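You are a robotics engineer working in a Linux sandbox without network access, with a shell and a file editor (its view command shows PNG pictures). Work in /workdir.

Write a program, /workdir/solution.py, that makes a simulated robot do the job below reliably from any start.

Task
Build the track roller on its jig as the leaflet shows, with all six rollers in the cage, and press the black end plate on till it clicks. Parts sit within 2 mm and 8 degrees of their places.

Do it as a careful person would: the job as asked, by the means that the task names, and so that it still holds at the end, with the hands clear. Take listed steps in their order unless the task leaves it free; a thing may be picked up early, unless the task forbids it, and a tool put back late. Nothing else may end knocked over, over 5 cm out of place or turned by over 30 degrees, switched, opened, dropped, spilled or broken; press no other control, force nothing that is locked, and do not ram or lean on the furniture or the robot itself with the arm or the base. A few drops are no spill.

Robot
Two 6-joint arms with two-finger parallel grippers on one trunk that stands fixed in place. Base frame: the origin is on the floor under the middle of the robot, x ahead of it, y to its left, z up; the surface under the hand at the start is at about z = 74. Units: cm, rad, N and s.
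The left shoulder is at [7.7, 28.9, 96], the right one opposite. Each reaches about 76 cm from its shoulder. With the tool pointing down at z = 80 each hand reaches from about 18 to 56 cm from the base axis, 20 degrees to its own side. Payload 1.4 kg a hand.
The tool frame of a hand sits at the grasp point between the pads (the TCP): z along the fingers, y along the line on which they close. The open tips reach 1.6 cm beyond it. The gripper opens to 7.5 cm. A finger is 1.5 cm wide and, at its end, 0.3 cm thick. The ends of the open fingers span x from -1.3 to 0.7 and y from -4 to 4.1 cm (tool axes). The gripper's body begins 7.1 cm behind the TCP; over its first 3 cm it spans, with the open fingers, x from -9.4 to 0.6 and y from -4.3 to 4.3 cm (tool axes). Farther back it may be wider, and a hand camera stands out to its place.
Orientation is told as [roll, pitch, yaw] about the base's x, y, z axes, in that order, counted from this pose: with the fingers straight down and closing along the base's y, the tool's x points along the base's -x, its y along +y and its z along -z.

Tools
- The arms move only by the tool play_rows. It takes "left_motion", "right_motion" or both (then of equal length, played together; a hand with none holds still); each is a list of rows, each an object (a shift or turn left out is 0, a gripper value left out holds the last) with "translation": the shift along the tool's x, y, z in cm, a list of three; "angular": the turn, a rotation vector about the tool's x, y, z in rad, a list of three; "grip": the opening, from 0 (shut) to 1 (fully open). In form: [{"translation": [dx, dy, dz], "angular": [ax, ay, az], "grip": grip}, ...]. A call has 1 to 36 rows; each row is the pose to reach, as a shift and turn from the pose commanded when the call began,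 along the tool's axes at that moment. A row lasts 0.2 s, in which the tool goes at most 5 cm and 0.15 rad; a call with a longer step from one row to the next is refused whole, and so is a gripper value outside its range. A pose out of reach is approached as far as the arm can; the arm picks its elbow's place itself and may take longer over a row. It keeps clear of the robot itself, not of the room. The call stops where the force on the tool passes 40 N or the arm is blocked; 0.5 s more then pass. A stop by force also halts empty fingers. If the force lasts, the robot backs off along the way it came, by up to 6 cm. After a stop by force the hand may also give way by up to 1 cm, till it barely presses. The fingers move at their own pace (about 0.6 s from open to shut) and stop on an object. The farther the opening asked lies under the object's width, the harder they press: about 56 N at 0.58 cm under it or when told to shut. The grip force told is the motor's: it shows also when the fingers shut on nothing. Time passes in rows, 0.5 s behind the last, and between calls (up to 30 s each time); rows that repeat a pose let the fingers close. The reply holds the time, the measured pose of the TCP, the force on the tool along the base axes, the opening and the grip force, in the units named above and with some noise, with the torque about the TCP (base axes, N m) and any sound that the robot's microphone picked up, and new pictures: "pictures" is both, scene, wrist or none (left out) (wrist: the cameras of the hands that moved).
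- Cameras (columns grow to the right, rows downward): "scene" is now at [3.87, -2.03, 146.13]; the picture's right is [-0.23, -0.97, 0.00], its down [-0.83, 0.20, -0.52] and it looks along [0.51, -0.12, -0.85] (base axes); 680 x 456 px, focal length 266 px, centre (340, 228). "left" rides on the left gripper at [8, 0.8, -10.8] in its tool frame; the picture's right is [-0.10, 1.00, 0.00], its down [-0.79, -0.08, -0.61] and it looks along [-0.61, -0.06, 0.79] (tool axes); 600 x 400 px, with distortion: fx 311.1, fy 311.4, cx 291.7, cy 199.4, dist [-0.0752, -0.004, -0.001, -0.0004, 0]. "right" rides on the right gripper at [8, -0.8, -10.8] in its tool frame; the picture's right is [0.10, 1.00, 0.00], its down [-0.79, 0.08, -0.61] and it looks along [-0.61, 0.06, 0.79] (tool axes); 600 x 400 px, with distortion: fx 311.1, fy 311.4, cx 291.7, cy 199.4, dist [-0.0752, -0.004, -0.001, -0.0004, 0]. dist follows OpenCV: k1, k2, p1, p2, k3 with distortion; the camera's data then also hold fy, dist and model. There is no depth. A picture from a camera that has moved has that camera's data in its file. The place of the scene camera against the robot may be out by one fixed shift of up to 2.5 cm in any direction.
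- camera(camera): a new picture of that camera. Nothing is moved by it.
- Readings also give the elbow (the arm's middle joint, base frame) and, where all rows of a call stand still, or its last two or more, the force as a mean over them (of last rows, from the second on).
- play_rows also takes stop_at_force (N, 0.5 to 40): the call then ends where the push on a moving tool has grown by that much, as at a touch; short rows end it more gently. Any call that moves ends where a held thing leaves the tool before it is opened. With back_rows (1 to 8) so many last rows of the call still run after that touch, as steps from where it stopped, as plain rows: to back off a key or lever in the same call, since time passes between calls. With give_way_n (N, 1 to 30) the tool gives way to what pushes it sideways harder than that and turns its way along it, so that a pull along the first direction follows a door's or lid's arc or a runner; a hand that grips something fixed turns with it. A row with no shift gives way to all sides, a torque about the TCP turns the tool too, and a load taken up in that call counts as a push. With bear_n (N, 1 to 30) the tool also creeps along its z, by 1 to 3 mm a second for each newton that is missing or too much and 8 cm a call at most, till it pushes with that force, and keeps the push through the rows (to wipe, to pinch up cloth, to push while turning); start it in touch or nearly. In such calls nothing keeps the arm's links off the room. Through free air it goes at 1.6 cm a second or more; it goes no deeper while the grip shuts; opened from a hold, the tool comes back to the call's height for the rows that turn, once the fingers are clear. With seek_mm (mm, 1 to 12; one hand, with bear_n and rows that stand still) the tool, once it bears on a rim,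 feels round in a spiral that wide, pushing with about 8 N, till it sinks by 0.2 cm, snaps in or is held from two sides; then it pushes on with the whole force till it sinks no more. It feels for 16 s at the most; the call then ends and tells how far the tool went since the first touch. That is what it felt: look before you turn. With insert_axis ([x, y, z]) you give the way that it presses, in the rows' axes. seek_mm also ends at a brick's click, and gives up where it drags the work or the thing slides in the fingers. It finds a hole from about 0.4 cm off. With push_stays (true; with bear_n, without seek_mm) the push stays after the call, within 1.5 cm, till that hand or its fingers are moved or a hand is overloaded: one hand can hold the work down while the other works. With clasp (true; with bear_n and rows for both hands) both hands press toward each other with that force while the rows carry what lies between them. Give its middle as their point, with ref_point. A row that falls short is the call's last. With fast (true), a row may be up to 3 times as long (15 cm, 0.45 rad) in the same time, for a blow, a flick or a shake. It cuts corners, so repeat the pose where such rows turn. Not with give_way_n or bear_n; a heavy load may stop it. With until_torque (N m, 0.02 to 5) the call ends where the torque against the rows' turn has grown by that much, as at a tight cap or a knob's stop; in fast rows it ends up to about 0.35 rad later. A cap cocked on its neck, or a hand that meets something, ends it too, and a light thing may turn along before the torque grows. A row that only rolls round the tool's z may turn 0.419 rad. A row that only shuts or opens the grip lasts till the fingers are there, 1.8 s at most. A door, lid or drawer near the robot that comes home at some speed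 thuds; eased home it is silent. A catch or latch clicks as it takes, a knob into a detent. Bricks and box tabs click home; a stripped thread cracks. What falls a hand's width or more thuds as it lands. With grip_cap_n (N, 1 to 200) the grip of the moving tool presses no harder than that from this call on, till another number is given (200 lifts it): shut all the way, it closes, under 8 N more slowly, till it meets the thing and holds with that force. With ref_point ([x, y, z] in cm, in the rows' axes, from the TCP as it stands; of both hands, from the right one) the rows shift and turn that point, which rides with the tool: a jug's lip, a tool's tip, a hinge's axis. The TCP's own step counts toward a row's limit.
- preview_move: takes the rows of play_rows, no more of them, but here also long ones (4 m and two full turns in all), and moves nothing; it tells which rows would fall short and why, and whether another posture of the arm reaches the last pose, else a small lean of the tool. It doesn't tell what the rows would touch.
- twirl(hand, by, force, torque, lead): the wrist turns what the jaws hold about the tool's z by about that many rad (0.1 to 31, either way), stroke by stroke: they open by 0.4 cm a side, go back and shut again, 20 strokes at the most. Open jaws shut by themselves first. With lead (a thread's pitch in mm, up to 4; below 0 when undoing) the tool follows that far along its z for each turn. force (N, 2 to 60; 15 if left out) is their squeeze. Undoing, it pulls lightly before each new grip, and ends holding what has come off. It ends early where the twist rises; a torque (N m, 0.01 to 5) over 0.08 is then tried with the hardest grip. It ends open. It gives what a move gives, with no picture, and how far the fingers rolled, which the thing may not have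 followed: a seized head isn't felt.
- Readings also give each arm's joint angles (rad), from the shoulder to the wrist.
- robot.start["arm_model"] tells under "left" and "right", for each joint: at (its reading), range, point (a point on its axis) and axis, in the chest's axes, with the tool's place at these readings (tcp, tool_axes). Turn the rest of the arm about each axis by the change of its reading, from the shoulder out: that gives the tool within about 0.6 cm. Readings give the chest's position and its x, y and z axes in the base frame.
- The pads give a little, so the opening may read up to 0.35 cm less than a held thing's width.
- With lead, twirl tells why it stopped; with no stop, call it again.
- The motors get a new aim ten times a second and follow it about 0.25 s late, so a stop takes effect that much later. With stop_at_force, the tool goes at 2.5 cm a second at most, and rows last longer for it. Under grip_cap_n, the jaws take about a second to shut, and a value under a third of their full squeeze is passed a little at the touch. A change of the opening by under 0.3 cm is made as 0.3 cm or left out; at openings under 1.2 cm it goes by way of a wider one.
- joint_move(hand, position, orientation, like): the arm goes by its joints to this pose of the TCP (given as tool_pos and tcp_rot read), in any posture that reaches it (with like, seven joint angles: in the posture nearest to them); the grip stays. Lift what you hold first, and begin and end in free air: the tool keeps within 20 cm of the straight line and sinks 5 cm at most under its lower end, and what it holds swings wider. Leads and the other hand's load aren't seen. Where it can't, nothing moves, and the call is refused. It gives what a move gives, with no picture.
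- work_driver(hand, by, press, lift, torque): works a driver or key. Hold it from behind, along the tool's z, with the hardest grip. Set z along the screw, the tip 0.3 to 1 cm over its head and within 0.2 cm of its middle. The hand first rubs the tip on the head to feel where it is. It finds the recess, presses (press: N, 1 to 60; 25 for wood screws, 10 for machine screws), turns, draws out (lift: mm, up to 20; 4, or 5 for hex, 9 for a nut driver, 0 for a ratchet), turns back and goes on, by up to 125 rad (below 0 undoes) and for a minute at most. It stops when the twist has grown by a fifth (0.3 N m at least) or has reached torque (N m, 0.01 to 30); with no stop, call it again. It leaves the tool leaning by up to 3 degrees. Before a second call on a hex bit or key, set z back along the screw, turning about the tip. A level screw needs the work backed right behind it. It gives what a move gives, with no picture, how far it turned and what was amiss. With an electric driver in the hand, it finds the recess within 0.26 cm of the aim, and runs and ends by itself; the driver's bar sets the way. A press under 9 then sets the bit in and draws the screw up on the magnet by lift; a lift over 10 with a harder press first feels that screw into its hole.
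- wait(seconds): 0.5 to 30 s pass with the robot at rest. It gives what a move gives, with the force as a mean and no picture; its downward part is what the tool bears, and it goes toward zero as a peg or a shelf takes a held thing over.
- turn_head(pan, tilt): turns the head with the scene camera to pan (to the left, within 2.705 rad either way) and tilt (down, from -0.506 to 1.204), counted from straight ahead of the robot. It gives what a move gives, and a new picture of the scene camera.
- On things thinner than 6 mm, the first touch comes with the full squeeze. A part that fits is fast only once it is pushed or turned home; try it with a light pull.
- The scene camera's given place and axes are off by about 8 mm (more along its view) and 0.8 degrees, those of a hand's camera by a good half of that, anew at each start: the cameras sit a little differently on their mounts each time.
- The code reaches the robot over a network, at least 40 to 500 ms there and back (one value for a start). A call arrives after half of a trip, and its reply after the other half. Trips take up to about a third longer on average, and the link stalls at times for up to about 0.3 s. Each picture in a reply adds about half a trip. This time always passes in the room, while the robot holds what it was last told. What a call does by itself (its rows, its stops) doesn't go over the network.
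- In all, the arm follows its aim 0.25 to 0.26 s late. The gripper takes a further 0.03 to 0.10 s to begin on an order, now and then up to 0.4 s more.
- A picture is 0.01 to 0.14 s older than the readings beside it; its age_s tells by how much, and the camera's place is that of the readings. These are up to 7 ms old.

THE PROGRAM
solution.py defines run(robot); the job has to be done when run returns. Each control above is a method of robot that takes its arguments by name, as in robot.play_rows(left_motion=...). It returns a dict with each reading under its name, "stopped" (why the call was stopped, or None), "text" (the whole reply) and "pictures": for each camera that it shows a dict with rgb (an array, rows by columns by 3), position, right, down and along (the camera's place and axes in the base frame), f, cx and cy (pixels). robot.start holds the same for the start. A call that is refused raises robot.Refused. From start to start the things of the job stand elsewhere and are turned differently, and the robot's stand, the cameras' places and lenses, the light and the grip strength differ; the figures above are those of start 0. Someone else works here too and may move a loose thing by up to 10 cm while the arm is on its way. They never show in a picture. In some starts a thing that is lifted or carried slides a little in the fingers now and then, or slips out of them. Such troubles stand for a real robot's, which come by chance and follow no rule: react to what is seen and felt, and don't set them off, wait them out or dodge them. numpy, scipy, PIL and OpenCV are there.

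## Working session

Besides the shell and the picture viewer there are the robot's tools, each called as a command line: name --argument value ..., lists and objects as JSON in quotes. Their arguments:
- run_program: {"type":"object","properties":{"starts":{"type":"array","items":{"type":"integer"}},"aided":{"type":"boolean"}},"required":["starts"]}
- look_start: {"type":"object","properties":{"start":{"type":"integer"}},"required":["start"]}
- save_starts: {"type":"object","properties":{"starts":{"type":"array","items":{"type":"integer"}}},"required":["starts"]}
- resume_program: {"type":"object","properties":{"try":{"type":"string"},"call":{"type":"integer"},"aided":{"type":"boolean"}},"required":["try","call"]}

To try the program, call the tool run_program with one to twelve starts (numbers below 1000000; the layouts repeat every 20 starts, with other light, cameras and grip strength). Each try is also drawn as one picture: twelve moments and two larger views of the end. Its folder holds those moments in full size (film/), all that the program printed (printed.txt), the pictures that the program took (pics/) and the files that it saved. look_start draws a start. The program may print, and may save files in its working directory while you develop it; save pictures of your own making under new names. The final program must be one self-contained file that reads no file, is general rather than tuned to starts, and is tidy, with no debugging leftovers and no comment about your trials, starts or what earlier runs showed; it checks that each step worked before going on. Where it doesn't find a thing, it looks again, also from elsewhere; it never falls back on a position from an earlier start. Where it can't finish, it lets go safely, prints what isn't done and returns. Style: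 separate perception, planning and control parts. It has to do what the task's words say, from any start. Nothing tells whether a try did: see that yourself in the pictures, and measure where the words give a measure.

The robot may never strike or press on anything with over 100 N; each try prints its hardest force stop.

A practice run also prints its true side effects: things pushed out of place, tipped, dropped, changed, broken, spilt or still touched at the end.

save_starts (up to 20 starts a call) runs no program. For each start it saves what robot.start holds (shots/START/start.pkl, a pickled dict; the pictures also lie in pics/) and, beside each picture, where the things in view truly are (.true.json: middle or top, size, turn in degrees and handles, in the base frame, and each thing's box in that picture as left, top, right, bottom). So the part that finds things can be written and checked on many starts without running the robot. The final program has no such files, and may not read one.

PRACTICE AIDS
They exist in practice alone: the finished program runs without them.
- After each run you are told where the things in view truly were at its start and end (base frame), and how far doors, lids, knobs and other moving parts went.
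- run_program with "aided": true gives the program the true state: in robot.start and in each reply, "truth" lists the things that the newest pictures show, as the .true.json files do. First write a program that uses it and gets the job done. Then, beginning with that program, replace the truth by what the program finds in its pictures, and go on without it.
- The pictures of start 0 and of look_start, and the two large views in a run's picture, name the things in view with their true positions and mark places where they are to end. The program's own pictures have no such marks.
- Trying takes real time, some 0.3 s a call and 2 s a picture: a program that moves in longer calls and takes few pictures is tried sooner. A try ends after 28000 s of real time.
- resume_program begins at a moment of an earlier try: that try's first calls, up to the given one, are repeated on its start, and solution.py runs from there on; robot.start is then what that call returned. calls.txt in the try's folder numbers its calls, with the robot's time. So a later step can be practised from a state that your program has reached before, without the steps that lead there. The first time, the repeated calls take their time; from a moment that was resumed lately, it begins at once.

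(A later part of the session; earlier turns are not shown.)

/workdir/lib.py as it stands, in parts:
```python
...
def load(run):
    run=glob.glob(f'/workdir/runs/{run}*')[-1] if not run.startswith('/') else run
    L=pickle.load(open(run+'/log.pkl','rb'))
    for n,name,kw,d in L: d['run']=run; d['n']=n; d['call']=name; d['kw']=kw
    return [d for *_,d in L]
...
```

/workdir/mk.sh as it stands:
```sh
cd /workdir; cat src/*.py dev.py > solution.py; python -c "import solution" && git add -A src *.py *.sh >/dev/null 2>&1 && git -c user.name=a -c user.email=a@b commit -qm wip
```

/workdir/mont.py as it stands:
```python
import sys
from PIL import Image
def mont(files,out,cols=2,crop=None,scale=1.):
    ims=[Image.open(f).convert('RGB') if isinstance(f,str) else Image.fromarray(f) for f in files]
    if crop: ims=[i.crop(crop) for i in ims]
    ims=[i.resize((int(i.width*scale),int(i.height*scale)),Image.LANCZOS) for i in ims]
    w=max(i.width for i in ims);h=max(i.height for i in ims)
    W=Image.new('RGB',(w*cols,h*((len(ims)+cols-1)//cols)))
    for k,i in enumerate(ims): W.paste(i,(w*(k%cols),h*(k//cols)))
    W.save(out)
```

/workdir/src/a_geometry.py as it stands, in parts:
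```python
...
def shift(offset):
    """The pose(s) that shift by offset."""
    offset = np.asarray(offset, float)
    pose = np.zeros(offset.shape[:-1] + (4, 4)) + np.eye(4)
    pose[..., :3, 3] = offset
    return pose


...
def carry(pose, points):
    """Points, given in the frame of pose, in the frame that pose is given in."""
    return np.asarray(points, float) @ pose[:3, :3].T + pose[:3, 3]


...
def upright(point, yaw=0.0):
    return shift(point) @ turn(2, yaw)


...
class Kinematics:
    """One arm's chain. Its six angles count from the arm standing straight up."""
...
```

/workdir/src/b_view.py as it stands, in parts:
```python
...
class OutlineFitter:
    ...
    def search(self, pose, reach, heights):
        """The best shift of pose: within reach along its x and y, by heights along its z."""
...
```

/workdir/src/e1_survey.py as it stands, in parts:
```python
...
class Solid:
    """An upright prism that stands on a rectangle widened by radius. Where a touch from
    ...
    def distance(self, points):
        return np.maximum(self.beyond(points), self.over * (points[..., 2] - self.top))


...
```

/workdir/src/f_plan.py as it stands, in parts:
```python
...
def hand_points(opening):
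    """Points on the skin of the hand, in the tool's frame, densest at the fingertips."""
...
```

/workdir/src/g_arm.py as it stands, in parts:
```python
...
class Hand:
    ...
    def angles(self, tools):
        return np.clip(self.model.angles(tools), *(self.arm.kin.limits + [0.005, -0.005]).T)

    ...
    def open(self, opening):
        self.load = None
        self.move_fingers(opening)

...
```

```bash
cd /workdir && cat > t20.py <<'E'
from lib import *
import re
O=pickle.load(open('runs/020_start103/probe.pkl','rb'))
P=hand_points(6.0); slab=Solid(upright([0,0,0]),(16,44),0,85.5); res={}
for side,y,yaw,tilt,z,T,text in O:
    m=re.search(r'row (\d+): ([^;]*); short by ([\d.]+) cm',text)
    if not m: res.setdefault((side,y,yaw),[]).append('ok to %.1f'%T[-1][0,3]); continue
    k=int(m[1])-6
    if k<0: res.setdefault((side,y,yaw),[]).append('pre'+m[2][-12:]); continue
    t=shift(float(m[3])*X)@T[k]; d=slab.distance(carry(t,P)); j=d.argmin()
    res.setdefault((side,y,yaw),[]).append('%s x%.1f d%.1f @%s'%('' if 'body' in m[2] else m[2][-10:],t[0,3],d[j],fmt(P[j])) if 0 else '%sx%.1f d%.1f (%.0f,%.0f,%.0f)'%('' if 'body' in m[2] else '!',t[0,3],d[j],*P[j]))
for k,v in res.items(): print(k,' | '.join(v))
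E
python t20.py
```

```text
('right', 1.7, -60) x21.6 d1.1 (1,-6,-6) | ok to 22.5 | ok to 22.5
('right', 1.7, -30) x19.2 d0.8 (1,-3,2) | x20.1 d0.8 (1,-6,-6) | x28.0 d-0.0 (10,-3,-12) | x19.8 d0.9 (1,-5,-4)
('right', 1.7, 0) prehe shoulder) | x17.4 d0.8 (1,3,2) | x29.3 d0.4 (10,-3,-12) | prehe shoulder)
('right', 1.7, 30) prehe shoulder) | x20.3 d0.9 (4,0,-10) | x27.7 d-0.0 (10,3,-12) | prehe shoulder)
('right', 1.7, 60) prehe shoulder) | x22.2 d0.9 (8,3,-10) | x23.2 d-0.5 (8,3,-10) | prehe shoulder)
('right', 1.7, 90) prehe shoulder) | x22.9 d1.3 (-5,6,-6) | x22.9 d1.3 (-7,6,-6) | prehe shoulder)
('right', 1.7, 120) x27.1 d1.1 (-9,6,-6) | x26.6 d1.1 (-9,6,-6) | x25.8 d1.1 (-9,6,-6) | x23.8 d0.4 (-6,5,-4)
('right', 1.7, 150) prehe shoulder) | prehe shoulder) | prehe shoulder) | prehe shoulder)
('right', -8, -60) x21.7 d1.2 (1,-6,-6) | x22.2 d0.9 (8,-3,-10) | x24.5 d-0.0 (10,-3,-12) | x21.6 d1.2 (1,-5,-5)
('right', -8, -30) x19.2 d0.8 (1,-3,2) | x20.3 d0.9 (4,-3,-10) | x28.2 d-0.0 (10,-3,-12) | x19.9 d1.0 (1,-5,-4)
('right', -8, 0) x16.6 d-0.3 (1,3,2) | x17.3 d0.7 (1,3,2) | x29.5 d0.6 (10,-3,-12) | x17.3 d0.7 (1,3,2)
('right', -8, 30) x19.4 d0.9 (1,3,2) | x20.3 d0.9 (4,0,-10) | x27.8 d-0.0 (10,3,-12) | x19.8 d0.9 (1,5,-4)
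('right', -8, 60) x21.7 d1.2 (1,6,-6) | x22.4 d0.9 (8,3,-10) | x23.1 d-0.6 (8,3,-10) | x21.5 d1.1 (1,5,-4)
('right', -8, 90) x23.0 d1.4 (-7,6,-6) | x22.9 d1.3 (-5,6,-6) | x22.9 d1.3 (-7,6,-6) | x22.1 d1.2 (-9,5,-5)
('right', -8, 120) x27.1 d1.1 (-9,6,-6) | x26.6 d1.1 (-9,6,-6) | x25.8 d1.1 (-9,6,-6) | x23.9 d0.5 (-6,5,-4)
('right', -8, 150) prehe shoulder) | prehe shoulder) | prehe shoulder) | prehe shoulder)
('left', 1.7, -60) x21.8 d1.3 (1,6,-6) | x22.4 d0.9 (8,3,-10) | x21.6 d1.2 (1,5,-5)
('left', 1.7, -30) x19.4 d1.0 (1,3,2) | x20.2 d0.9 (1,6,-6) | x28.1 d-0.0 (10,3,-12) | x19.9 d1.0 (1,5,-4)
('left', 1.7, 0) x16.9 d-0.0 (1,3,2) | x17.5 d0.9 (4,-3,-10) | x29.4 d0.5 (10,-3,-12) | x17.4 d0.8 (1,3,2)
('left', 1.7, 30) prehe shoulder) | x20.3 d0.9 (4,-3,-10) | x27.7 d-0.0 (10,-3,-12) | x19.9 d1.0 (1,-5,-4)
('left', 1.7, 60) prehe shoulder) | x22.6 d0.9 (8,-3,-10) | x23.2 d-0.5 (8,-3,-10) | x21.7 d1.2 (1,-5,-5)
('left', 1.7, 90) x23.1 d1.5 (-7,-6,-6) | x23.1 d1.5 (-5,-6,-6) | x23.1 d1.5 (-7,-6,-6) | x22.0 d1.2 (-9,-5,-5)
('left', 1.7, 120) x27.2 d1.2 (-9,-6,-6) | x26.8 d1.2 (-9,-6,-6) | x25.9 d1.2 (-9,-6,-6) | x23.9 d0.5 (-6,-5,-4)
('left', 1.7, 150) prehe shoulder) | prehe shoulder) | prehe shoulder) | prehe shoulder)
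```

```bash
cd /workdir && cat > t21.py <<'E'
from lib import *
O=pickle.load(open('runs/020_start103/probe.pkl','rb'))
L=load('019_start103'); K={s:Kinematics(L[0],s) for s in ('left','right')}; print(K['right'].limits.T, K['left'].limits.T)
for side,y,yaw,tilt,z,T,text in O:
    if side=='right' and y==1.7 and yaw in (0,30,90,120,150): print(yaw,tilt,z,K[side].angles(T[0]).round(2),K[side].angles(shift(15*Z)@T[0]).round(2),text[29:130] if 'shoulder' in text else '')
E
python t21.py
```

```text
[[-2.583 -1.536  0.47  -1.296 -1.536 -2.059]
 [ 3.019  2.06   2.814  1.776  1.536  2.059]] [[-3.019 -1.536  0.47  -1.296 -1.536 -2.059]
 [ 2.583  2.06   2.814  1.776  1.536  2.06 ]]
0 -12 76.3 [ 0.74  1.06  0.92  1.32 -0.14  0.73] [ 0.74  0.92  0.57  1.81 -0.14  0.73] row 5, 29, 30 (row 5: joint 4 at its end (1 is at the shoulder); short by 2.8 cm and 0.035 rad; no cl
0 0 76.3 [ 0.79  0.89  1.18  1.06 -0.    0.79] [ 0.79  0.72  0.87  1.55 -0.    0.79] 
0 15 76.3 [0.87 0.74 1.45 0.78 0.2  0.85] [0.87 0.53 1.16 1.28 0.2  0.85] 
0 0 82 [ 0.79  0.8   1.12  1.23 -0.    0.79] [ 0.79  0.75  0.59  1.8  -0.    0.79] row 5, 28, 29, 30 (row 5: joint 4 at its end (1 is at the shoulder); short by 2.5 cm and 0.035 rad; n
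30 -12 76.3 [ 0.81  1.18  0.69  1.48 -0.06  0.28] [ 0.81  1.22  0.    2.12 -0.06  0.28] row 2, 3, 4, 5, 6, 25, 26, 27, 28, 29, 30 (row 2: joint 4 at its end (1 is at the shoulder); short by
30 0 76.3 [ 0.83  0.94  1.1   1.11 -0.    0.31] [ 0.83  0.78  0.77  1.59 -0.    0.31] 
30 15 76.3 [0.87 0.73 1.48 0.68 0.09 0.33] [0.87 0.51 1.2  1.19 0.09 0.33] 
30 0 82 [ 0.83  0.84  1.03  1.27 -0.    0.31] [ 0.83  0.84  0.43  1.87 -0.    0.31] row 4, 5, 25, 26, 27, 28, 29, 30 (row 4: joint 4 at its end (1 is at the shoulder); short by 3.4 cm a
90 -12 76.3 [ 0.97  1.1   0.84  1.38  0.12 -0.59] [ 0.97  0.99  0.44  1.88  0.12 -0.59] row 4, 5, 20, 21, 22, 23, 24, 25, 26, 27, 28, 29, 30 (row 4: joint 4 at its end (1 is at the shoulder
90 0 76.3 [ 0.93  0.91  1.15  1.08 -0.   -0.64] [ 0.93  0.74  0.83  1.57 -0.   -0.64] 
90 15 76.3 [ 0.86  0.74  1.46  0.74 -0.17 -0.69] [ 0.86  0.52  1.18  1.24 -0.17 -0.69] 
90 0 82 [ 0.93  0.81  1.08  1.24 -0.   -0.64] [ 0.93  0.79  0.53  1.83 -0.   -0.64] row 4, 5, 22, 23, 24, 25, 26, 27, 28, 29, 30 (row 4: joint 4 at its end (1 is at the shoulder); short
120 -12 76.3 [ 1.03  0.96  1.12  1.17  0.18 -1.06] [ 1.03  0.77  0.84  1.64  0.18 -1.06] 
120 0 76.3 [ 0.96  0.85  1.27  1.02 -0.   -1.13] [ 0.96  0.66  0.98  1.51 -0.   -1.13] 
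120 15 76.3 [ 0.86  0.76  1.41  0.88 -0.25 -1.22] [ 0.86  0.55  1.12  1.38 -0.25 -1.22] 
120 0 82 [ 0.96  0.75  1.21  1.19 -0.   -1.13] [ 0.96  0.67  0.72  1.75 -0.   -1.13] 
150 -12 76.3 [ 1.05  0.8   1.42  0.92  0.21 -1.56] [ 1.05  0.56  1.18  1.4   0.21 -1.56] row 5, 6, 7, 8, 9, 10, 11, 12, 13, 14, 15, 16, 17, 18, 19, 20, 21, 22, 23, 24, 25, 26, 27, 28, 29, 30
150 0 76.3 [ 0.97  0.78  1.41  0.96 -0.   -1.65] [ 0.97  0.56  1.13  1.45 -0.   -1.65] row 5, 6, 7, 8, 9, 10, 11, 12, 13, 14, 15, 16, 17, 18, 19, 20, 21, 22, 23, 24, 25, 26, 27, 28, 29, 30
150 15 76.3 [ 0.86  0.79  1.35  1.05 -0.26 -1.76] [ 0.86  0.6   1.05  1.54 -0.26 -1.76] row 5, 6, 7, 8, 9, 10, 11, 12, 13, 14, 15, 16, 17, 18, 19, 20, 21, 22, 23, 24, 25, 26, 27, 28, 29, 30
150 0 82 [ 0.97  0.66  1.35  1.13 -0.   -1.65] [ 0.97  0.56  0.91  1.67 -0.   -1.65] row 5, 6, 7, 8, 9, 10, 11, 12, 13, 14, 15, 16, 17, 18, 19, 20, 21, 22, 23, 24, 25, 26, 27, 28, 29, 30
```

```bash
cd /workdir && sh mk.sh; wc -l src/*.py && cat src/a_geometry.py src/b_view.py
```

```text
  187 src/a_geometry.py
  276 src/b_view.py
  184 src/c_jig.py
  127 src/d_parts.py
  265 src/e1_survey.py
  117 src/e2_close.py
  260 src/f_plan.py
  188 src/g_arm.py
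  509 src/h_job.py
 2113 total
"""Builds the track roller on its jig: race, cage, tyre, six rollers, end plate.

Lengths are in cm and angles in rad. Poses are 4 x 4 matrices. The room's frame is
the base frame, tied to the jig, so that both arms and all cameras agree on it.
"""
from dataclasses import dataclass
from functools import cached_property

import cv2
import numpy as np
from scipy import ndimage
from scipy.optimize import least_squares
from scipy.spatial.transform import Rotation

# ======================================================================================
# Geometry
# ======================================================================================

X, Y, Z = np.eye(3)
TABLE = 74.0
FINGERS_DOWN = np.diag([-1.0, 1.0, -1.0, 1.0])


def shift(offset):
    """The pose(s) that shift by offset."""
    offset = np.asarray(offset, float)
    pose = np.zeros(offset.shape[:-1] + (4, 4)) + np.eye(4)
    pose[..., :3, 3] = offset
    return pose


def turn(axis, angle):
    """The pose(s) that turn about coordinate axis 0, 1 or 2."""
    angle = np.asarray(angle, float)
    pose = np.zeros(angle.shape + (4, 4)) + np.eye(4)
    i, j = (axis + 1) % 3, (axis + 2) % 3
    pose[..., i, i] = pose[..., j, j] = np.cos(angle)
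    pose[..., j, i] = np.sin(angle)
    pose[..., i, j] = -np.sin(angle)
    return pose


def nudge(step):
    """The pose made of a shift, step[:3], and a rotation vector, step[3:]."""
    pose = shift(step[:3])
    pose[:3, :3] = cv2.Rodrigues(np.array(step[3:], float))[0]
    return pose


def step_between(start, end):
    """The step for which start @ nudge(step) is end."""
    change = invert(start) @ end
    return np.r_[change[:3, 3], Rotation.from_matrix(change[:3, :3]).as_rotvec()]


def invert(pose):
    return np.linalg.inv(pose)


def carry(pose, points):
    """Points, given in the frame of pose, in the frame that pose is given in."""
    return np.asarray(points, float) @ pose[:3, :3].T + pose[:3, 3]


def place_of(pose):
    return pose[..., :3, 3]


def heading_of(pose):
    return float(np.arctan2(pose[1, 0], pose[0, 0]))


def lean_of(pose):
    """The angle between the z axis of pose and the vertical."""
    return float(np.arccos(np.clip(pose[2, 2], -1, 1)))


def upright(point, yaw=0.0):
    return shift(point) @ turn(2, yaw)


def hand_pose(point, yaw, tilt):
    """The tool at point, fingers down, then tilted away from its camera and turned."""
    return shift(point) @ turn(2, yaw) @ turn(1, -np.asarray(tilt)) @ FINGERS_DOWN


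def spoke(angle):
    """Level unit vector(s) at the given angle(s)."""
    angle = np.asarray(angle, float)
    return np.stack([np.cos(angle), np.sin(angle), np.zeros_like(angle)], -1)


def unit(vectors):
    return vectors / (np.linalg.norm(vectors, axis=-1, keepdims=True) + 1e-12)


def wrap(angle, period=2 * np.pi):
    return (angle + period / 2) % period - period / 2


def apart(a, b):
    """The level distance between points."""
    return np.linalg.norm(np.asarray(a)[..., :2] - np.asarray(b)[..., :2], axis=-1)


def beyond_box(points, half):
    """How far points lie outside a level rectangle about the origin; below zero inside."""
    over = np.abs(np.asarray(points)[..., :2]) - half
    return np.linalg.norm(np.maximum(over, 0), axis=-1) + np.minimum(over.max(-1), 0)


class Kinematics:
    """One arm's chain. Its six angles count from the arm standing straight up."""

    AXES = (2, 1, 1, 1, 0, 2)
    REPORTED = [0, 1, 3, 4, 5, 6]
    LEAST_BEND = 0.47

    def __init__(self, start, side):
        model = start["arm_model"][side]
        chest = np.array(start["chest position"], float)
        points = np.array(model["point"])[self.REPORTED] + chest
        axes = unit(np.array(model["axis"])[self.REPORTED])
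        tool = shift(chest + model["tcp"])
        tool[:3, :3] = Rotation.from_matrix(np.array(model["tool_axes"]).T).as_matrix()
        wrist = points[4] + axes[4] * ((points[5] - points[4]) @ axes[4])
        self.base = np.r_[points[0, :2], points[1, 2]]
        self.shoulder = float(apart(points[1], points[0]))
        self.upper = np.linalg.norm(points[2] - points[1])
        self.fore = np.linalg.norm(points[3] - points[2])
        self.link = np.linalg.norm(wrist - points[3])
        self.wrist = carry(invert(tool), wrist)
        angles = self.angles(tool)
        frames = self.frames(angles)
        sense = np.array([np.sign(frames[j][:3, a] @ axes[j]) for j, a in enumerate(self.AXES)])
        room = (np.array(model["range"]) - np.array(model["at"])[:, None])[self.REPORTED]
        self.limits = np.sort(angles[:, None] + sense[:, None] * room, axis=1)
        self.limits[2, 0] = max(self.limits[2, 0], self.LEAST_BEND)

    def frames(self, angles):
        """The poses of the six joints and of the tool."""
        angles = np.asarray(angles, float)
        offsets = (self.base, self.shoulder * X, self.upper * Z, self.fore * Z,
                   self.link * Z, 0 * Z)
        pose, frames = np.eye(4), []
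        for joint, (offset, axis) in enumerate(zip(offsets, self.AXES)):
            pose = pose @ shift(offset) @ turn(axis, angles[..., joint])
            frames.append(pose)
        return frames + [pose @ shift(-self.wrist)]

    def tool(self, angles):
        return self.frames(angles)[-1]

    def angles(self, tool):
        """The joint angles for the tool's pose(s); out of reach, the elbow is straight."""
        wrist = place_of(tool) + tool[..., :3, :3] @ self.wrist - self.base
        swing = np.arctan2(wrist[..., 1], wrist[..., 0])
        local = turn(2, -swing) @ tool
        pitch = np.arctan2(local[..., 0, 2], local[..., 2, 2]) % (2 * np.pi)
        out = np.hypot(wrist[..., 0], wrist[..., 1]) - self.shoulder - self.link * np.sin(pitch)
        up = wrist[..., 2] - self.link * np.cos(pitch)
        cosine = (out**2 + up**2 - self.upper**2 - self.fore**2) / (2 * self.upper * self.fore)
        bend = np.arccos(np.clip(cosine, -1, 1))
        lift = np.arctan2(out, up) - np.arctan2(self.fore * np.sin(bend),
                                                self.upper + self.fore * np.cos(bend))
        sway = -np.arcsin(np.clip(local[..., 1, 2], -1, 1))
        roll = np.arctan2(local[..., 1, 0], local[..., 1, 1])
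        return np.stack([swing, lift, bend, pitch - lift - bend, sway, roll], -1)

    def slack(self, angles):
        """How far the angles keep from the nearest joint limit; below zero beyond it."""
        return np.minimum(angles - self.limits[:, 0], self.limits[:, 1] - angles).min(-1)

    def weight_torques(self, angles):
        """Roughly what gravity asks of each joint, in N m."""
        frames = self.frames(angles)
        at = [place_of(frame) for frame in frames]
        hand = place_of(frames[6] @ shift([-3.5, 0, -9]))
        masses = ((1, 1.4, (at[1] + at[2]) / 2), (2, 0.9, 0.4 * at[2] + 0.6 * at[3]),
                  (3, 0.4, at[4]), (4, 0.4, at[5]), (5, 0.7, hand))
        torques = np.zeros(np.shape(angles))
        for joint, axis in enumerate(self.AXES):
            for last, mass, centre in masses:
                if last >= joint:
                    moment = np.cross(centre - at[joint], -0.0981 * mass * Z)
                    torques[..., joint] += (moment * frames[joint][..., :3, axis]).sum(-1)
        return torques

# ======================================================================================
# Perception: pictures
# ======================================================================================


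def stated_pose(picture):
    """The camera's pose as the robot states it."""
    pose = shift(picture["position"])
    axes = np.c_[picture["right"], picture["down"], picture["along"]]
    pose[:3, :3] = Rotation.from_matrix(axes).as_matrix()
    return pose


class View:
    """A picture and its camera, with the colours measured against the bench's wood.

    light: brightness, 1 on wood. cool: blue beyond the wood's share, 0 on wood in any
    shade, above 0 on steel, paper and the jig, below 0 on brass and tape. hue: the like,
    but regardless of brightness. The blockers tell what stands in the camera's way.
    """

    def __init__(self, picture, pose, blockers=()):
        self.pose, self.blockers = pose, list(blockers)
        self.focal = np.array([picture["f"], picture.get("fy", picture["f"])], float)
        self.centre = np.array([picture["cx"], picture["cy"]], float) - 0.5
        self.lens = np.array(picture.get("dist", np.zeros(5)), float)
        rgb = np.asarray(picture["rgb"], np.float32)
        self.size = np.array(rgb.shape[1::-1])
        red, green, blue = rgb[::3, ::3].reshape(-1, 3).T
        wood = (red > 45) & (blue < 0.8 * red) & (blue > 0.3 * red) & (green > 1.12 * blue)
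        if wood.sum() < 50:
            wood = red >= 0
        share = float(np.median(blue[wood] / (red[wood] + 1)))
        level = float(np.median(red[wood])) + 1
        self.light = rgb.sum(-1) / (float(np.median((red + green + blue)[wood])) + 1)
        self.cool = (rgb[..., 2] - share * rgb[..., 0]) / level
        self.hue = np.log((rgb[..., 2] + 12 * share) / (share * (rgb[..., 0] + 12)))

    @property
    def eye(self):
        return self.pose[:3, 3]

    @cached_property
    def steel(self):
        return ramp(self.hue, 0.15, 0.35) * ramp(-self.hue, -1.0, -0.85)

    @cached_property
    def brass(self):
        return ramp(-self.hue, 0.1, 0.3)

    @cached_property
    def foreign(self):
        """Neither wood nor yellow tape."""
        return ramp(self.hue, 0.18, 0.35)

    @cached_property
    def shade(self):
        return -np.log(np.clip(self.light, 0.1, 1.3))

    @cached_property
    def unblocked(self):
        """1 at the pixels that no blocker close to the camera covers."""
        spots = np.stack(np.meshgrid(*(np.arange(2, size, 4) for size in self.size)), -1)
        rays = np.dstack([(spots - self.centre) / self.focal, np.ones(spots.shape[:2])])
        points = carry(self.pose, rays[..., None, :] * np.arange(5, 15, 0.25)[:, None])
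        covered = np.zeros(spots.shape[:2], bool)
        for contains in self.blockers:
            covered |= contains(points).any(-1)
        clear = ~ndimage.binary_dilation(covered, iterations=2)
        return cv2.resize(clear.astype(np.float32), tuple(self.size.tolist()))

    def pixels(self, points):
        local = (np.asarray(points, float) - self.eye) @ self.pose[:3, :3]
        x, y = (local[..., i] / np.maximum(local[..., 2], 1e-3) for i in (0, 1))
        k1, k2, p1, p2, k3 = self.lens
        r2 = np.minimum(x * x + y * y, 2.5)
        gain = 1 + r2 * (k1 + r2 * (k2 + r2 * k3))
        bent = (x * gain + 2 * p1 * x * y + p2 * (r2 + 2 * x * x),
                y * gain + 2 * p2 * x * y + p1 * (r2 + 2 * y * y))
        return np.stack(bent, -1) * self.focal + self.centre

    def shows(self, pixels, border=3):
        return np.all((pixels >= border) & (pixels <= self.size - 1 - border), axis=-1)

    @staticmethod
    def sample(channel, pixels, smooth=cv2.INTER_LINEAR):
        spots = np.clip(pixels, -1e3, 1e4).astype(np.float32).reshape(-1, 2)
        count = len(spots)
        spots = np.resize(spots, (count // 1024 + 1, 1024, 2))
        values = cv2.remap(channel, spots, None, smooth, borderMode=cv2.BORDER_REPLICATE)
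        return values.ravel()[:count].reshape(pixels.shape[:-1])


class Grid:
    """A square of cells on the bench."""

    def __init__(self, middle, reach, cell):
        self.cell = cell
        steps = np.arange(-round(reach / cell), round(reach / cell) + 1) * cell
        self.corner = np.asarray(middle, float)[:2] + steps[0]
        self.xy = np.stack(np.meshgrid(steps, steps, indexing="ij"), -1) + np.asarray(middle)[:2]

    def points(self, z):
        return np.dstack([self.xy, np.full(self.xy.shape[:2], z)])

    def lookup(self, values, points):
        index = np.rint((np.asarray(points)[..., :2] - self.corner) / self.cell).astype(int)
        index = np.clip(index, 0, len(values) - 1)
        return values[index[..., 0], index[..., 1]]

    def mean_over(self, values, shape, reach):
        """For each cell, the mean of values over shape(x, y), laid around that cell."""
        offsets = Grid((0, 0), reach, self.cell).xy
        kernel = shape(offsets[..., 0], offsets[..., 1]).astype(np.float32)
        return cv2.filter2D(values.astype(np.float32), -1, kernel / kernel.sum())


def ramp(values, low, high):
    """0 up to low, 1 from high on."""
    return np.clip((values - low) / (high - low), 0, 1)


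# ======================================================================================
# Perception: fitting outlines
# ======================================================================================

# An outline has a row for each point of an edge, in the thing's own frame: the point,
# the way along the edge, a way across it, the channel that shows it, and whether that
# channel rises (1) or falls (-1) across it, or may do either (0).
LIGHT, COOL, HUE = range(3)
FAINTEST = np.array([0.03, 0.015, 0.04])


def edge_rows(points, along, across, channel, sense):
    columns = np.broadcast_arrays(points, along, across)
    return np.c_[np.hstack(columns), np.tile([channel, sense], (len(columns[0]), 1))]


def line_edge(start, end, across, channel, sense, count):
    points = np.linspace(start, end, 2 * count + 1)[1::2]
    return edge_rows(points, unit(np.subtract(end, start)), np.array(across, float), channel, sense)


def ring_edge(eye, radius, z, side, channel, sense, count=48, middle=(0, 0, 0)):
    """A level circle: its "near" or "far" side as seen from eye, or "all" of it."""
    out = spoke((np.arange(count) + 0.5) * 2 * np.pi / count)
    points = middle + radius * out + z * Z
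    near = ((eye - points) * out).sum(1) > 0
    rows = edge_rows(points, np.cross(Z, out), out, channel, sense)
    return rows[{"near": near, "far": ~near, "all": near | True}[side]]


def wall_edges(eye, radius, low, high, channel, sense, count=6):
    """The two sides of an upright cylinder as seen from eye."""
    half = np.arccos(min(radius / max(np.hypot(*eye[:2]), 1e-6), 1))
    outs = spoke(np.arctan2(eye[1], eye[0]) + np.array([-half, half]))
    return np.vstack([line_edge(radius * out + low * Z, radius * out + high * Z, out,
                                channel, sense, count) for out in outs])


def tubes(pose, shape):
    """Tells of points whether they lie in tubes (inner and outer radius, foot, top)."""
    to_local = invert(pose)

    def contains(points):
        local = carry(to_local, points)
        radius, z = np.hypot(local[..., 0], local[..., 1]), local[..., 2]
        return np.any([(radius >= inner) & (radius < outer) & (z > foot) & (z < top)
                       for inner, outer, foot, top in shape], axis=0)
    return contains


def in_sight(view, points, blockers):
    """Which points the camera sees past the blockers (tests like that of tubes)."""
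    clear = view.shows(view.pixels(points))
    steps = np.r_[np.arange(0.2, 3, 0.1), np.arange(3, 22, 0.3)]
    to_eye = view.eye - points
    lengths = np.minimum(steps, np.linalg.norm(to_eye, axis=-1)[..., None] - 3)
    rays = points[..., None, :] + unit(to_eye)[..., None, :] * lengths[..., None]
    for contains in blockers:
        clear &= ~contains(rays).any(-1)
    return clear


@dataclass
class Fit:
    pose: np.ndarray
    support: float = 0.0
    seen: float = 0.0
    doubt: np.ndarray = None


class OutlineFitter:
    """Finds the pose at which a thing's outline lies on the edges of a view."""

    def __init__(self, view, outline, body=(), blockers=()):
        self.view, self.outline, self.body = view, outline, body
        self.blockers = view.blockers + list(blockers)
        self.channels = (view.light, view.cool, view.hue)

    def lay_out(self, pose):
        """The rows in sight, their pixels, the way across them there, and their share."""
        rows = self.outline(carry(invert(pose), self.view.eye))
        blockers = self.blockers + ([tubes(pose, self.body)] if self.body else [])
        clear = in_sight(self.view, carry(pose, rows[:, :3]), blockers)
        rows = rows[clear]
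        pixels, along, across = (self.view.pixels(carry(pose, rows[:, :3] + 0.01 * way))
                                 for way in (0, rows[:, 3:6], rows[:, 6:9]))
        normals = unit(along - pixels)[:, ::-1] * [1, -1]
        normals *= np.sign(((across - pixels) * normals).sum(1))[:, None]
        return rows, pixels, normals, clear.mean()

    def values(self, rows, pixels, smooth=cv2.INTER_LINEAR):
        """Each row's channel at its pixels, in units of the faintest edge."""
        values = np.zeros(pixels.shape[:-1], np.float32)
        for index, channel in enumerate(self.channels):
            mine = rows[:, 9] == index
            if mine.any():
                values[mine] = View.sample(channel, pixels[mine], smooth) / FAINTEST[index]
        return values

    def search(self, pose, reach, heights):
        """The best shift of pose: within reach along its x and y, by heights along its z."""
        rows, pixels, normals, _ = self.lay_out(pose)
        if len(rows) < 6:
            return pose
        cell = max(1.5 * np.linalg.norm(place_of(pose) - self.view.eye) / self.view.focal[0],
                   reach / 22)
        offsets = Grid((0, 0), reach, cell).points(0).reshape(-1, 3)
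        offsets = offsets[np.linalg.norm(offsets, axis=1) <= reach]
        offsets = np.vstack([offsets + height * Z for height in heights])
        spots = self.view.pixels(carry(pose, rows[:, None, :3] + offsets))
        across = 2.0 * normals[:, None]
        rise = self.values(rows, spots + across) - self.values(rows, spots - across)
        rise = np.where(rows[:, 10:] == 0, np.abs(rise) - 1.5, rise * rows[:, 10:])
        return pose @ shift(offsets[np.argmax(np.tanh(rise / 6).sum(0))])

    def find_edges(self, rows, pixels, normals, window):
        """How far across each row the edge lies, in pixels, and how clear it is (0 to 1)."""
        steps = np.arange(-2 * window - 5, 2 * window + 5.1) / 2
        spots = pixels[:, None] + normals[:, None] * steps[:, None]
        slope = 2 * ndimage.gaussian_filter1d(self.values(rows, spots, cv2.INTER_CUBIC), 1.4, order=1)
        slope = np.where(rows[:, 10:] == 0, np.abs(slope), slope * rows[:, 10:])
        before, here, after = slope[:, 3:-5], slope[:, 4:-4], slope[:, 5:-3]
        peaks = np.where((here >= before) & (here > after), np.maximum(here, 0), 0)
        best = np.argmax(peaks * np.exp(-0.5 * (steps[4:-4] / window) ** 2), axis=1)
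        before, here, after, peak = (a[np.arange(len(rows)), best] for a in (before, here, after, peaks))
        offset = steps[4:-4][best] + 0.25 * (before - after) / np.minimum(before - 2 * here + after, -1e-6)
        return np.where(peak > 0, offset, 0), ramp(peak, 0.4, 1.4)

    def refine(self, pose, guess, spread, windows):
        """Pulls pose onto the edges; spread says how far each freedom may leave guess."""
        firmness = np.diag(1 / np.square(spread))
        for window in windows:
            rows, pixels, normals, seen = self.lay_out(pose)
            if len(rows) < 6:
                return Fit(guess)
            offsets, clarity = self.find_edges(rows, pixels, normals, window)
            points = rows[:, :3]
            pull = np.stack([((self.view.pixels(carry(pose, points + 1e-3 * way)) - pixels)
                              * normals).sum(1) / 1e-3 for way in (X, Y, Z)], 1)
            pull = np.c_[pull, np.cross(points, pull)]
            step = np.zeros(6)
            for scale in (1.0, 0.5, 0.3, 0.25):
                weights = clarity / (1 + ((offsets - pull @ step) / (scale * window)) ** 2) ** 2
                weights = weights / (0.35 * window) ** 2
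                doubt = np.linalg.inv(pull.T @ (pull * weights[:, None]) + firmness)
                step = doubt @ (pull.T @ (weights * offsets) - firmness @ step_between(guess, pose))
            pose = pose @ nudge(step)
        support = np.mean(clarity * (np.abs(offsets - pull @ step) < 0.9))
        return Fit(pose, float(support), float(seen), doubt)

    def fit(self, guess, spread, reach=0.0, heights=(0.0,), windows=(4, 3, 2, 2)):
        start = self.search(guess, reach, heights) if reach else guess
        return self.refine(start, guess, spread, windows)
```

```bash
cd /workdir && cat src/c_jig.py src/d_parts.py
```

```text
# ======================================================================================
# Perception: the jig
# ======================================================================================

PLATE_TOP = TABLE + 0.8
PLATE_HALF = (4.55, 5.15)
WASHER = np.array([3.5, 4.1, 0.0])


def spot_jig(view, middle, reach):
    """The jig's rough pose (at the table's level), or None: a blue plate with a dark
    boss, on bare wood."""
    grid = Grid(middle, reach, 0.3)
    pixels = view.pixels(grid.points(PLATE_TOP))
    hue, light = view.sample(view.hue, pixels), view.sample(view.light, pixels)
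    seen = view.shows(pixels)
    blue = ramp(hue, 0.7, 0.95) * seen
    wood = ramp(-np.abs(hue), -0.45, -0.25) * ramp(light, 0.2, 0.4) * seen
    boss = grid.mean_over(ramp(hue, 0.9, 1.3) + wood, lambda x, y: np.hypot(x, y) < 1.7, 2)
    best = (0.2, None)
    for yaw in np.radians(np.arange(-90, 90, 5)):
        def beyond(x, y):
            along, across = x * np.cos(yaw) + y * np.sin(yaw), y * np.cos(yaw) - x * np.sin(yaw)
            return np.maximum(np.abs(along) - PLATE_HALF[0], np.abs(across) - PLATE_HALF[1])
        inside = grid.mean_over(
            blue, lambda x, y: ramp(-beyond(x, y), -0.3, 0.3) * (np.hypot(x, y) > 3.3), 9)
        around = grid.mean_over(
            wood - blue, lambda x, y: ramp(-np.abs(beyond(x, y) - 0.8), -1.0, -0.4), 9)
        score = inside * np.maximum(around, 0) * (1 - boss)
        cell = np.unravel_index(np.argmax(score), score.shape)
        if score[cell] > best[0]:
            best = (score[cell], upright(np.r_[grid.xy[cell], TABLE], yaw))
    return best[1]


JIG_BODY = ((0, 2.1, 0.8, 1.9), (0, 0.45, 1.9, 3.8))


def jig_outline(eye):
    edges = [ring_edge(eye, 2.176, 0.8, "near", COOL, 1, 60),
             ring_edge(eye, 2.176, 1.92, "far", COOL, 1, 60)]
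    for out, along, (depth, half) in ((X, Y, PLATE_HALF), (Y, X, PLATE_HALF[::-1])):
        for way in (out, -out):
            middle = way * (depth + 0.063 * (eye @ way > depth)) + 0.8 * Z
            ends = 0.94 * half * along
            edges.append(line_edge(middle - ends, middle + ends, way, COOL, -1, 26))
    for washer in WASHER * [(1, 1, 0), (1, -1, 0), (-1, 1, 0), (-1, -1, 0)]:
        edges += [ring_edge(eye, 0.85, 0.8, "near", HUE, 1, 16, washer),
                  ring_edge(eye, 0.85, 0.97, "far", HUE, 1, 16, washer)]
    return np.vstack(edges)


def find_jig(view):
    """The jig's pose in a view of the whole bench, or None."""
    rough = spot_jig(view, (42, 0), 32)
    if rough is None:
        return None
    fitter = OutlineFitter(view, jig_outline, JIG_BODY)
    fit = max((fitter.fit(rough @ turn(2, angle), [1, 1, 1.2, 0.01, 0.01, 0.1], windows=(2, 2, 1.5, 1.5))
               for angle in (0, np.pi / 2)), key=lambda fit: fit.support)
    return fit.pose if fit.support > 0.55 else None


def sight_jig_roughly(view, jig, anywhere):
    """How the jig shows to a camera whose pose is only roughly known; None if it doesn't."""
    guess = spot_jig(view, place_of(jig), 14) if anywhere else jig
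    if guess is None:
        return None
    guess = upright(place_of(guess), heading_of(jig) + wrap(heading_of(guess) - heading_of(jig), np.pi / 2))
    fit = OutlineFitter(view, jig_outline, JIG_BODY).fit(
        guess, [2, 2, 1.5, 0.06, 0.06, 0.08], 2.0, (-1, 0, 1), (8, 6, 4, 3, 2, 2))
    return fit if fit.support > 0.6 else None

# ======================================================================================
# Perception: the robot itself
# ======================================================================================

TIP = 1.6
TIP_FRONT, TIP_BACK = 0.6, -0.5
FULL_OPENING = 7.5
PLATFORM = 16.0


def finger_back(z):
    """The x of a finger's slanted edge."""
    return np.interp(z, [-4.7, -3.8, -2.7, TIP], [-9.4, -6.45, -4.95, TIP_BACK])


def finger_thickness(z):
    return np.interp(z, [-6.0, -2.0, TIP], [2.6, 1.0, 0.3])


def hand_blocker(tool, width, margin=0.15):
    """Tells of points whether they lie in the hand."""
    to_local = invert(tool)

    def contains(points):
        x, y, z = np.moveaxis(carry(to_local, points), -1, 0)
        depth = np.abs(y) - width / 2
        finger = ((z < TIP + margin) & (x > finger_back(z) - 1.5 * margin) & (depth > -margin)
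                  & (depth < finger_thickness(z) + margin))
        return (x < TIP_FRONT + margin) & (finger | (z < -5.2) & (np.abs(y) < 7))
    return contains


def in_platform(points):
    """Tells of points whether they lie in the slab that carries the arms."""
    return (points[..., 0] < PLATFORM) & (np.abs(points[..., 2] - 82.75) < 3.0)


def fingers_outline(eye):
    edges = []
    for out in (Y, -Y):
        front, back = (x * X + out * FULL_OPENING / 2 + TIP * Z for x in (TIP_FRONT, TIP_BACK))
        corner = front + 0.3 * out
        edges += [line_edge(front, back, -out, LIGHT, 1, 8),
                  line_edge(back, back + [-2.3, 0, -2.23] + 0.075 * out, -out, LIGHT, 1, 8),
                  line_edge(front + 0.07 * out, corner - 0.07 * out, X, LIGHT, 1, 5),
                  line_edge(corner, corner + 0.27 * out - 1.5 * Z, out, LIGHT, 1, 10)]
    return np.vstack(edges)


def find_fingers(pictures, mount):
    """The camera's true pose on the tool, from pictures of the open fingers, or None."""
    blend = dict(pictures[0], rgb=np.mean([picture["rgb"] for picture in pictures], axis=0))
    fit = OutlineFitter(View(blend, mount), fingers_outline).fit(
        np.eye(4), [0.5, 0.5, 0.5, 0.005, 0.005, 0.005], 1.6, np.arange(-1.2, 1.3, 0.3),
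        (4, 3, 2, 2, 2))
    return invert(fit.pose) @ mount if fit.support > 0.7 else None


class ArmModel:
    """Where a tool truly is at given motor angles, as learned from sights of the jig.

    The errors are, in order: joint offsets (6), joint sag under gravity (6), a shift of
    the arm's base (3), and a turn of the camera on its mount about the fingertips (3).
    """

    USUAL = np.r_[np.zeros(9), 0.009, 0.006, np.zeros(7)]
    SPREAD = np.r_[0.02, 0.015, 0.02, 0.045, 0.035, 0.045, 1e-4, 0.001, 0.002, 0.005, 0.007, 1e-4,
                   1.8, 1.5, 0.5, 0.005, 0.005, 0.005]
    PLAY = np.diag(np.square([0.07, 0.07, 0.04, 0.004, 0.004, 0.004]))

    def __init__(self, kin, mount):
        self.kin, self.bare_mount = kin, mount
        self.errors = self.USUAL.copy()
        self.sights = []

    def mount(self, errors=None):
        swivel = (self.errors if errors is None else errors)[15:]
        return shift(TIP * Z) @ nudge(np.r_[0, 0, 0, swivel]) @ shift(-TIP * Z) @ self.bare_mount

    def bend(self, angles, errors, torques=None):
        torques = self.kin.weight_torques(angles) if torques is None else torques
        return errors[:6] + errors[6:12] * torques

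    def tool(self, angles):
        return shift(self.errors[12:15]) @ self.kin.tool(angles + self.bend(angles, self.errors))

    def camera(self, angles):
        return self.tool(angles) @ self.mount()

    def angles(self, tool):
        """The motor angles that truly put the tool at the given pose(s)."""
        true = self.kin.angles(shift(-self.errors[12:15]) @ tool)
        return true - self.bend(true - self.errors[:6], self.errors)

    def learn(self, angles, jig, fit):
        """Takes in that the camera, posed by this model, saw the jig as fit says."""
        weight = np.linalg.cholesky(np.linalg.inv(fit.doubt + self.PLAY)).T
        self.sights.append((angles, invert(self.camera(angles)) @ fit.pose, weight))
        angles, seen, weights = (np.array(column) for column in zip(*self.sights))
        torques = self.kin.weight_torques(angles)

        def misfit(scaled):
            errors = self.USUAL + scaled * self.SPREAD
            tools = self.kin.tool(angles + self.bend(angles, errors, torques))
            off = invert(jig) @ shift(errors[12:15]) @ tools @ self.mount(errors) @ seen
            steps = np.c_[place_of(off), Rotation.from_matrix(off[:, :3, :3]).as_rotvec()]
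            return np.r_[np.einsum("nij,nj->ni", weights, steps).ravel(), scaled]
        best = least_squares(misfit, (self.errors - self.USUAL) / self.SPREAD, loss="soft_l1",
                             f_scale=2.5)
        self.errors = self.USUAL + best.x * self.SPREAD

# ======================================================================================
# Perception: the parts
# ======================================================================================

# A part's frame lies in the middle of its underside, with z along its axis. The cage's
# x points at a pocket.


def either_way(make_edge):
    """An edge whose background is unknown: it may show in brightness or in hue."""
    return np.vstack([make_edge(LIGHT, 0), make_edge(COOL, 0)])


def race_outline(eye):
    return np.vstack([either_way(lambda *look: ring_edge(eye, 2.585, 0.48, "all", *look, 60)),
                      ring_edge(eye, 2.59, 0.02, "near", LIGHT, 0, 40),
                      ring_edge(eye, 0.49, 3.65, "all", LIGHT, 1, 40)])


def cage_outline(eye):
    edges = [ring_edge(eye, 1.1, 0.3, "near", COOL, -1, 36), ring_edge(eye, 1.1, 0, "far", COOL, -1, 36),
             ring_edge(eye, 2.24, 0, "near", COOL, 1), ring_edge(eye, 2.24, 0.28, "far", COOL, 1)]
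    return np.vstack(edges + [prongs_outline(eye)])


def prongs_outline(eye):
    edges = []
    for prong in turn(2, (np.arange(6) + 0.5) * np.pi / 3):
        waist = carry(prong, [(2.15, 0.38, 1.45), (2.15, -0.38, 1.45), (1.25, 0, 1.45)])
        top = carry(prong, [(2.1, 0.25, 1.8), (2.1, -0.25, 1.8), (1.42, 0, 1.8)])
        for k in range(3):
            out = np.cross(Z, top[k] - top[k - 1])
            edges += [line_edge(top[k - 1], top[k], out, LIGHT, 0, 2),
                      line_edge(waist[k] - 1.1 * Z, waist[k], np.cross(Z, eye - waist[k]), LIGHT, 0, 3)]
            if k != 1:
                edges.append(line_edge(waist[k - 1], waist[k], out, LIGHT, 0, 2))
    return np.vstack(edges)


def tyre_outline(eye):
    return np.vstack([either_way(lambda *look: ring_edge(eye, 2.89, 2.32, "all", *look, 60)),
                      either_way(lambda *look: ring_edge(eye, 2.34, 2.29, "all", *look, 48))])


def end_plate_outline(eye):
    return np.vstack([ring_edge(eye, 1.5, 0.8, "all", LIGHT, 1), ring_edge(eye, 1.7, 0.8, "all", LIGHT, -1),
                      ring_edge(eye, 2.58, 0.78, "far", LIGHT, 0), ring_edge(eye, 2.58, 0.02, "near", LIGHT, 0)])


def roller_outline(eye):
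    return either_way(lambda *look: ring_edge(eye, 0.57, 1.95, "all", *look, 24))


@dataclass(frozen=True)
class Kind:
    """A kind of part: its shape, how it is held, and how high it sits on the jig.

    grip_height: of the fingertips over its underside. facets: in how many equal steps
    round it the fingers may take hold (0 for anywhere). entry: the height at which its
    underside may first meet the work on the jig. fall: from how high it is let go there.
    """

    name: str
    outline: object
    body: tuple
    grip_width: float
    grip_height: float
    opening: float
    facets: int = 0
    entry: float = 0.0
    seat: float = 0.0
    fall: float = -0.1

    @property
    def radius(self):
        return max(tube[1] for tube in self.body)

    @property
    def height(self):
        return max(tube[3] for tube in self.body)

    @property
    def core(self):
        """The body, a little shrunk, so that it doesn't hide its own edges."""
        return tuple((inner + 0.1 * (inner > 0), outer - 0.1, foot + 0.08, top - 0.08)
                     for inner, outer, foot, top in self.body)


RACE = Kind("inner race", race_outline, ((0, 2.6, 0, 0.5), (0, 1.0, 0, 2.9), (0, 0.8, 0, 3.7)),
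            2.0, 1.3, 4.4, entry=3.9, seat=2.0)
CAGE = Kind("cage", cage_outline, ((1.1, 2.25, 0, 0.3), (2.25, 2.25, 0, 1.8)),
            4.3, 0.65, 6.0, facets=6, entry=5.7, seat=2.5)
TYRE = Kind("tyre", tyre_outline, ((2.33, 2.95, 0, 2.35),), 5.9, 0.9, 7.5, entry=4.5, seat=2.5)
ROLLER = Kind("roller", roller_outline, ((0, 0.6, 0, 2.0),), 1.2, 1.2, 2.7, entry=4.9, seat=2.8, fall=1.05)
FALLEN_ROLLER = Kind("fallen roller", None, ((0, 1.1, 0, 1.2),), 1.2, 0.2, 2.7, facets=2)
END_PLATE = Kind("end plate", end_plate_outline, ((0.85, 2.6, 0, 0.8),),
                 5.2, 0.15, 6.9, entry=5.7, seat=4.9)
PARTS = (RACE, CAGE, TYRE, ROLLER, END_PLATE)
PITCH_RADIUS = 1.66


@dataclass(eq=False)
class Thing:
    """A part on the bench or on the jig. A fallen roller's x lies along its axis.

    score: how much it looks like such a part. sure: it has been seen from close by.
    """

    kind: Kind
    pose: np.ndarray
    score: float = 1.0
    sure: bool = False

    @property
    def foot(self):
        return place_of(self.pose)

    @property
    def part(self):
        """The kind of part it is, however it lies."""
        return ROLLER if self.kind is FALLEN_ROLLER else self.kind

    @property
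    def claim(self):
        """Its claim to its spot. Bits of the larger parts may look like rollers."""
        return 2.0 if self.sure else min(self.score, 0.62 if self.part is ROLLER else 1.0)
```

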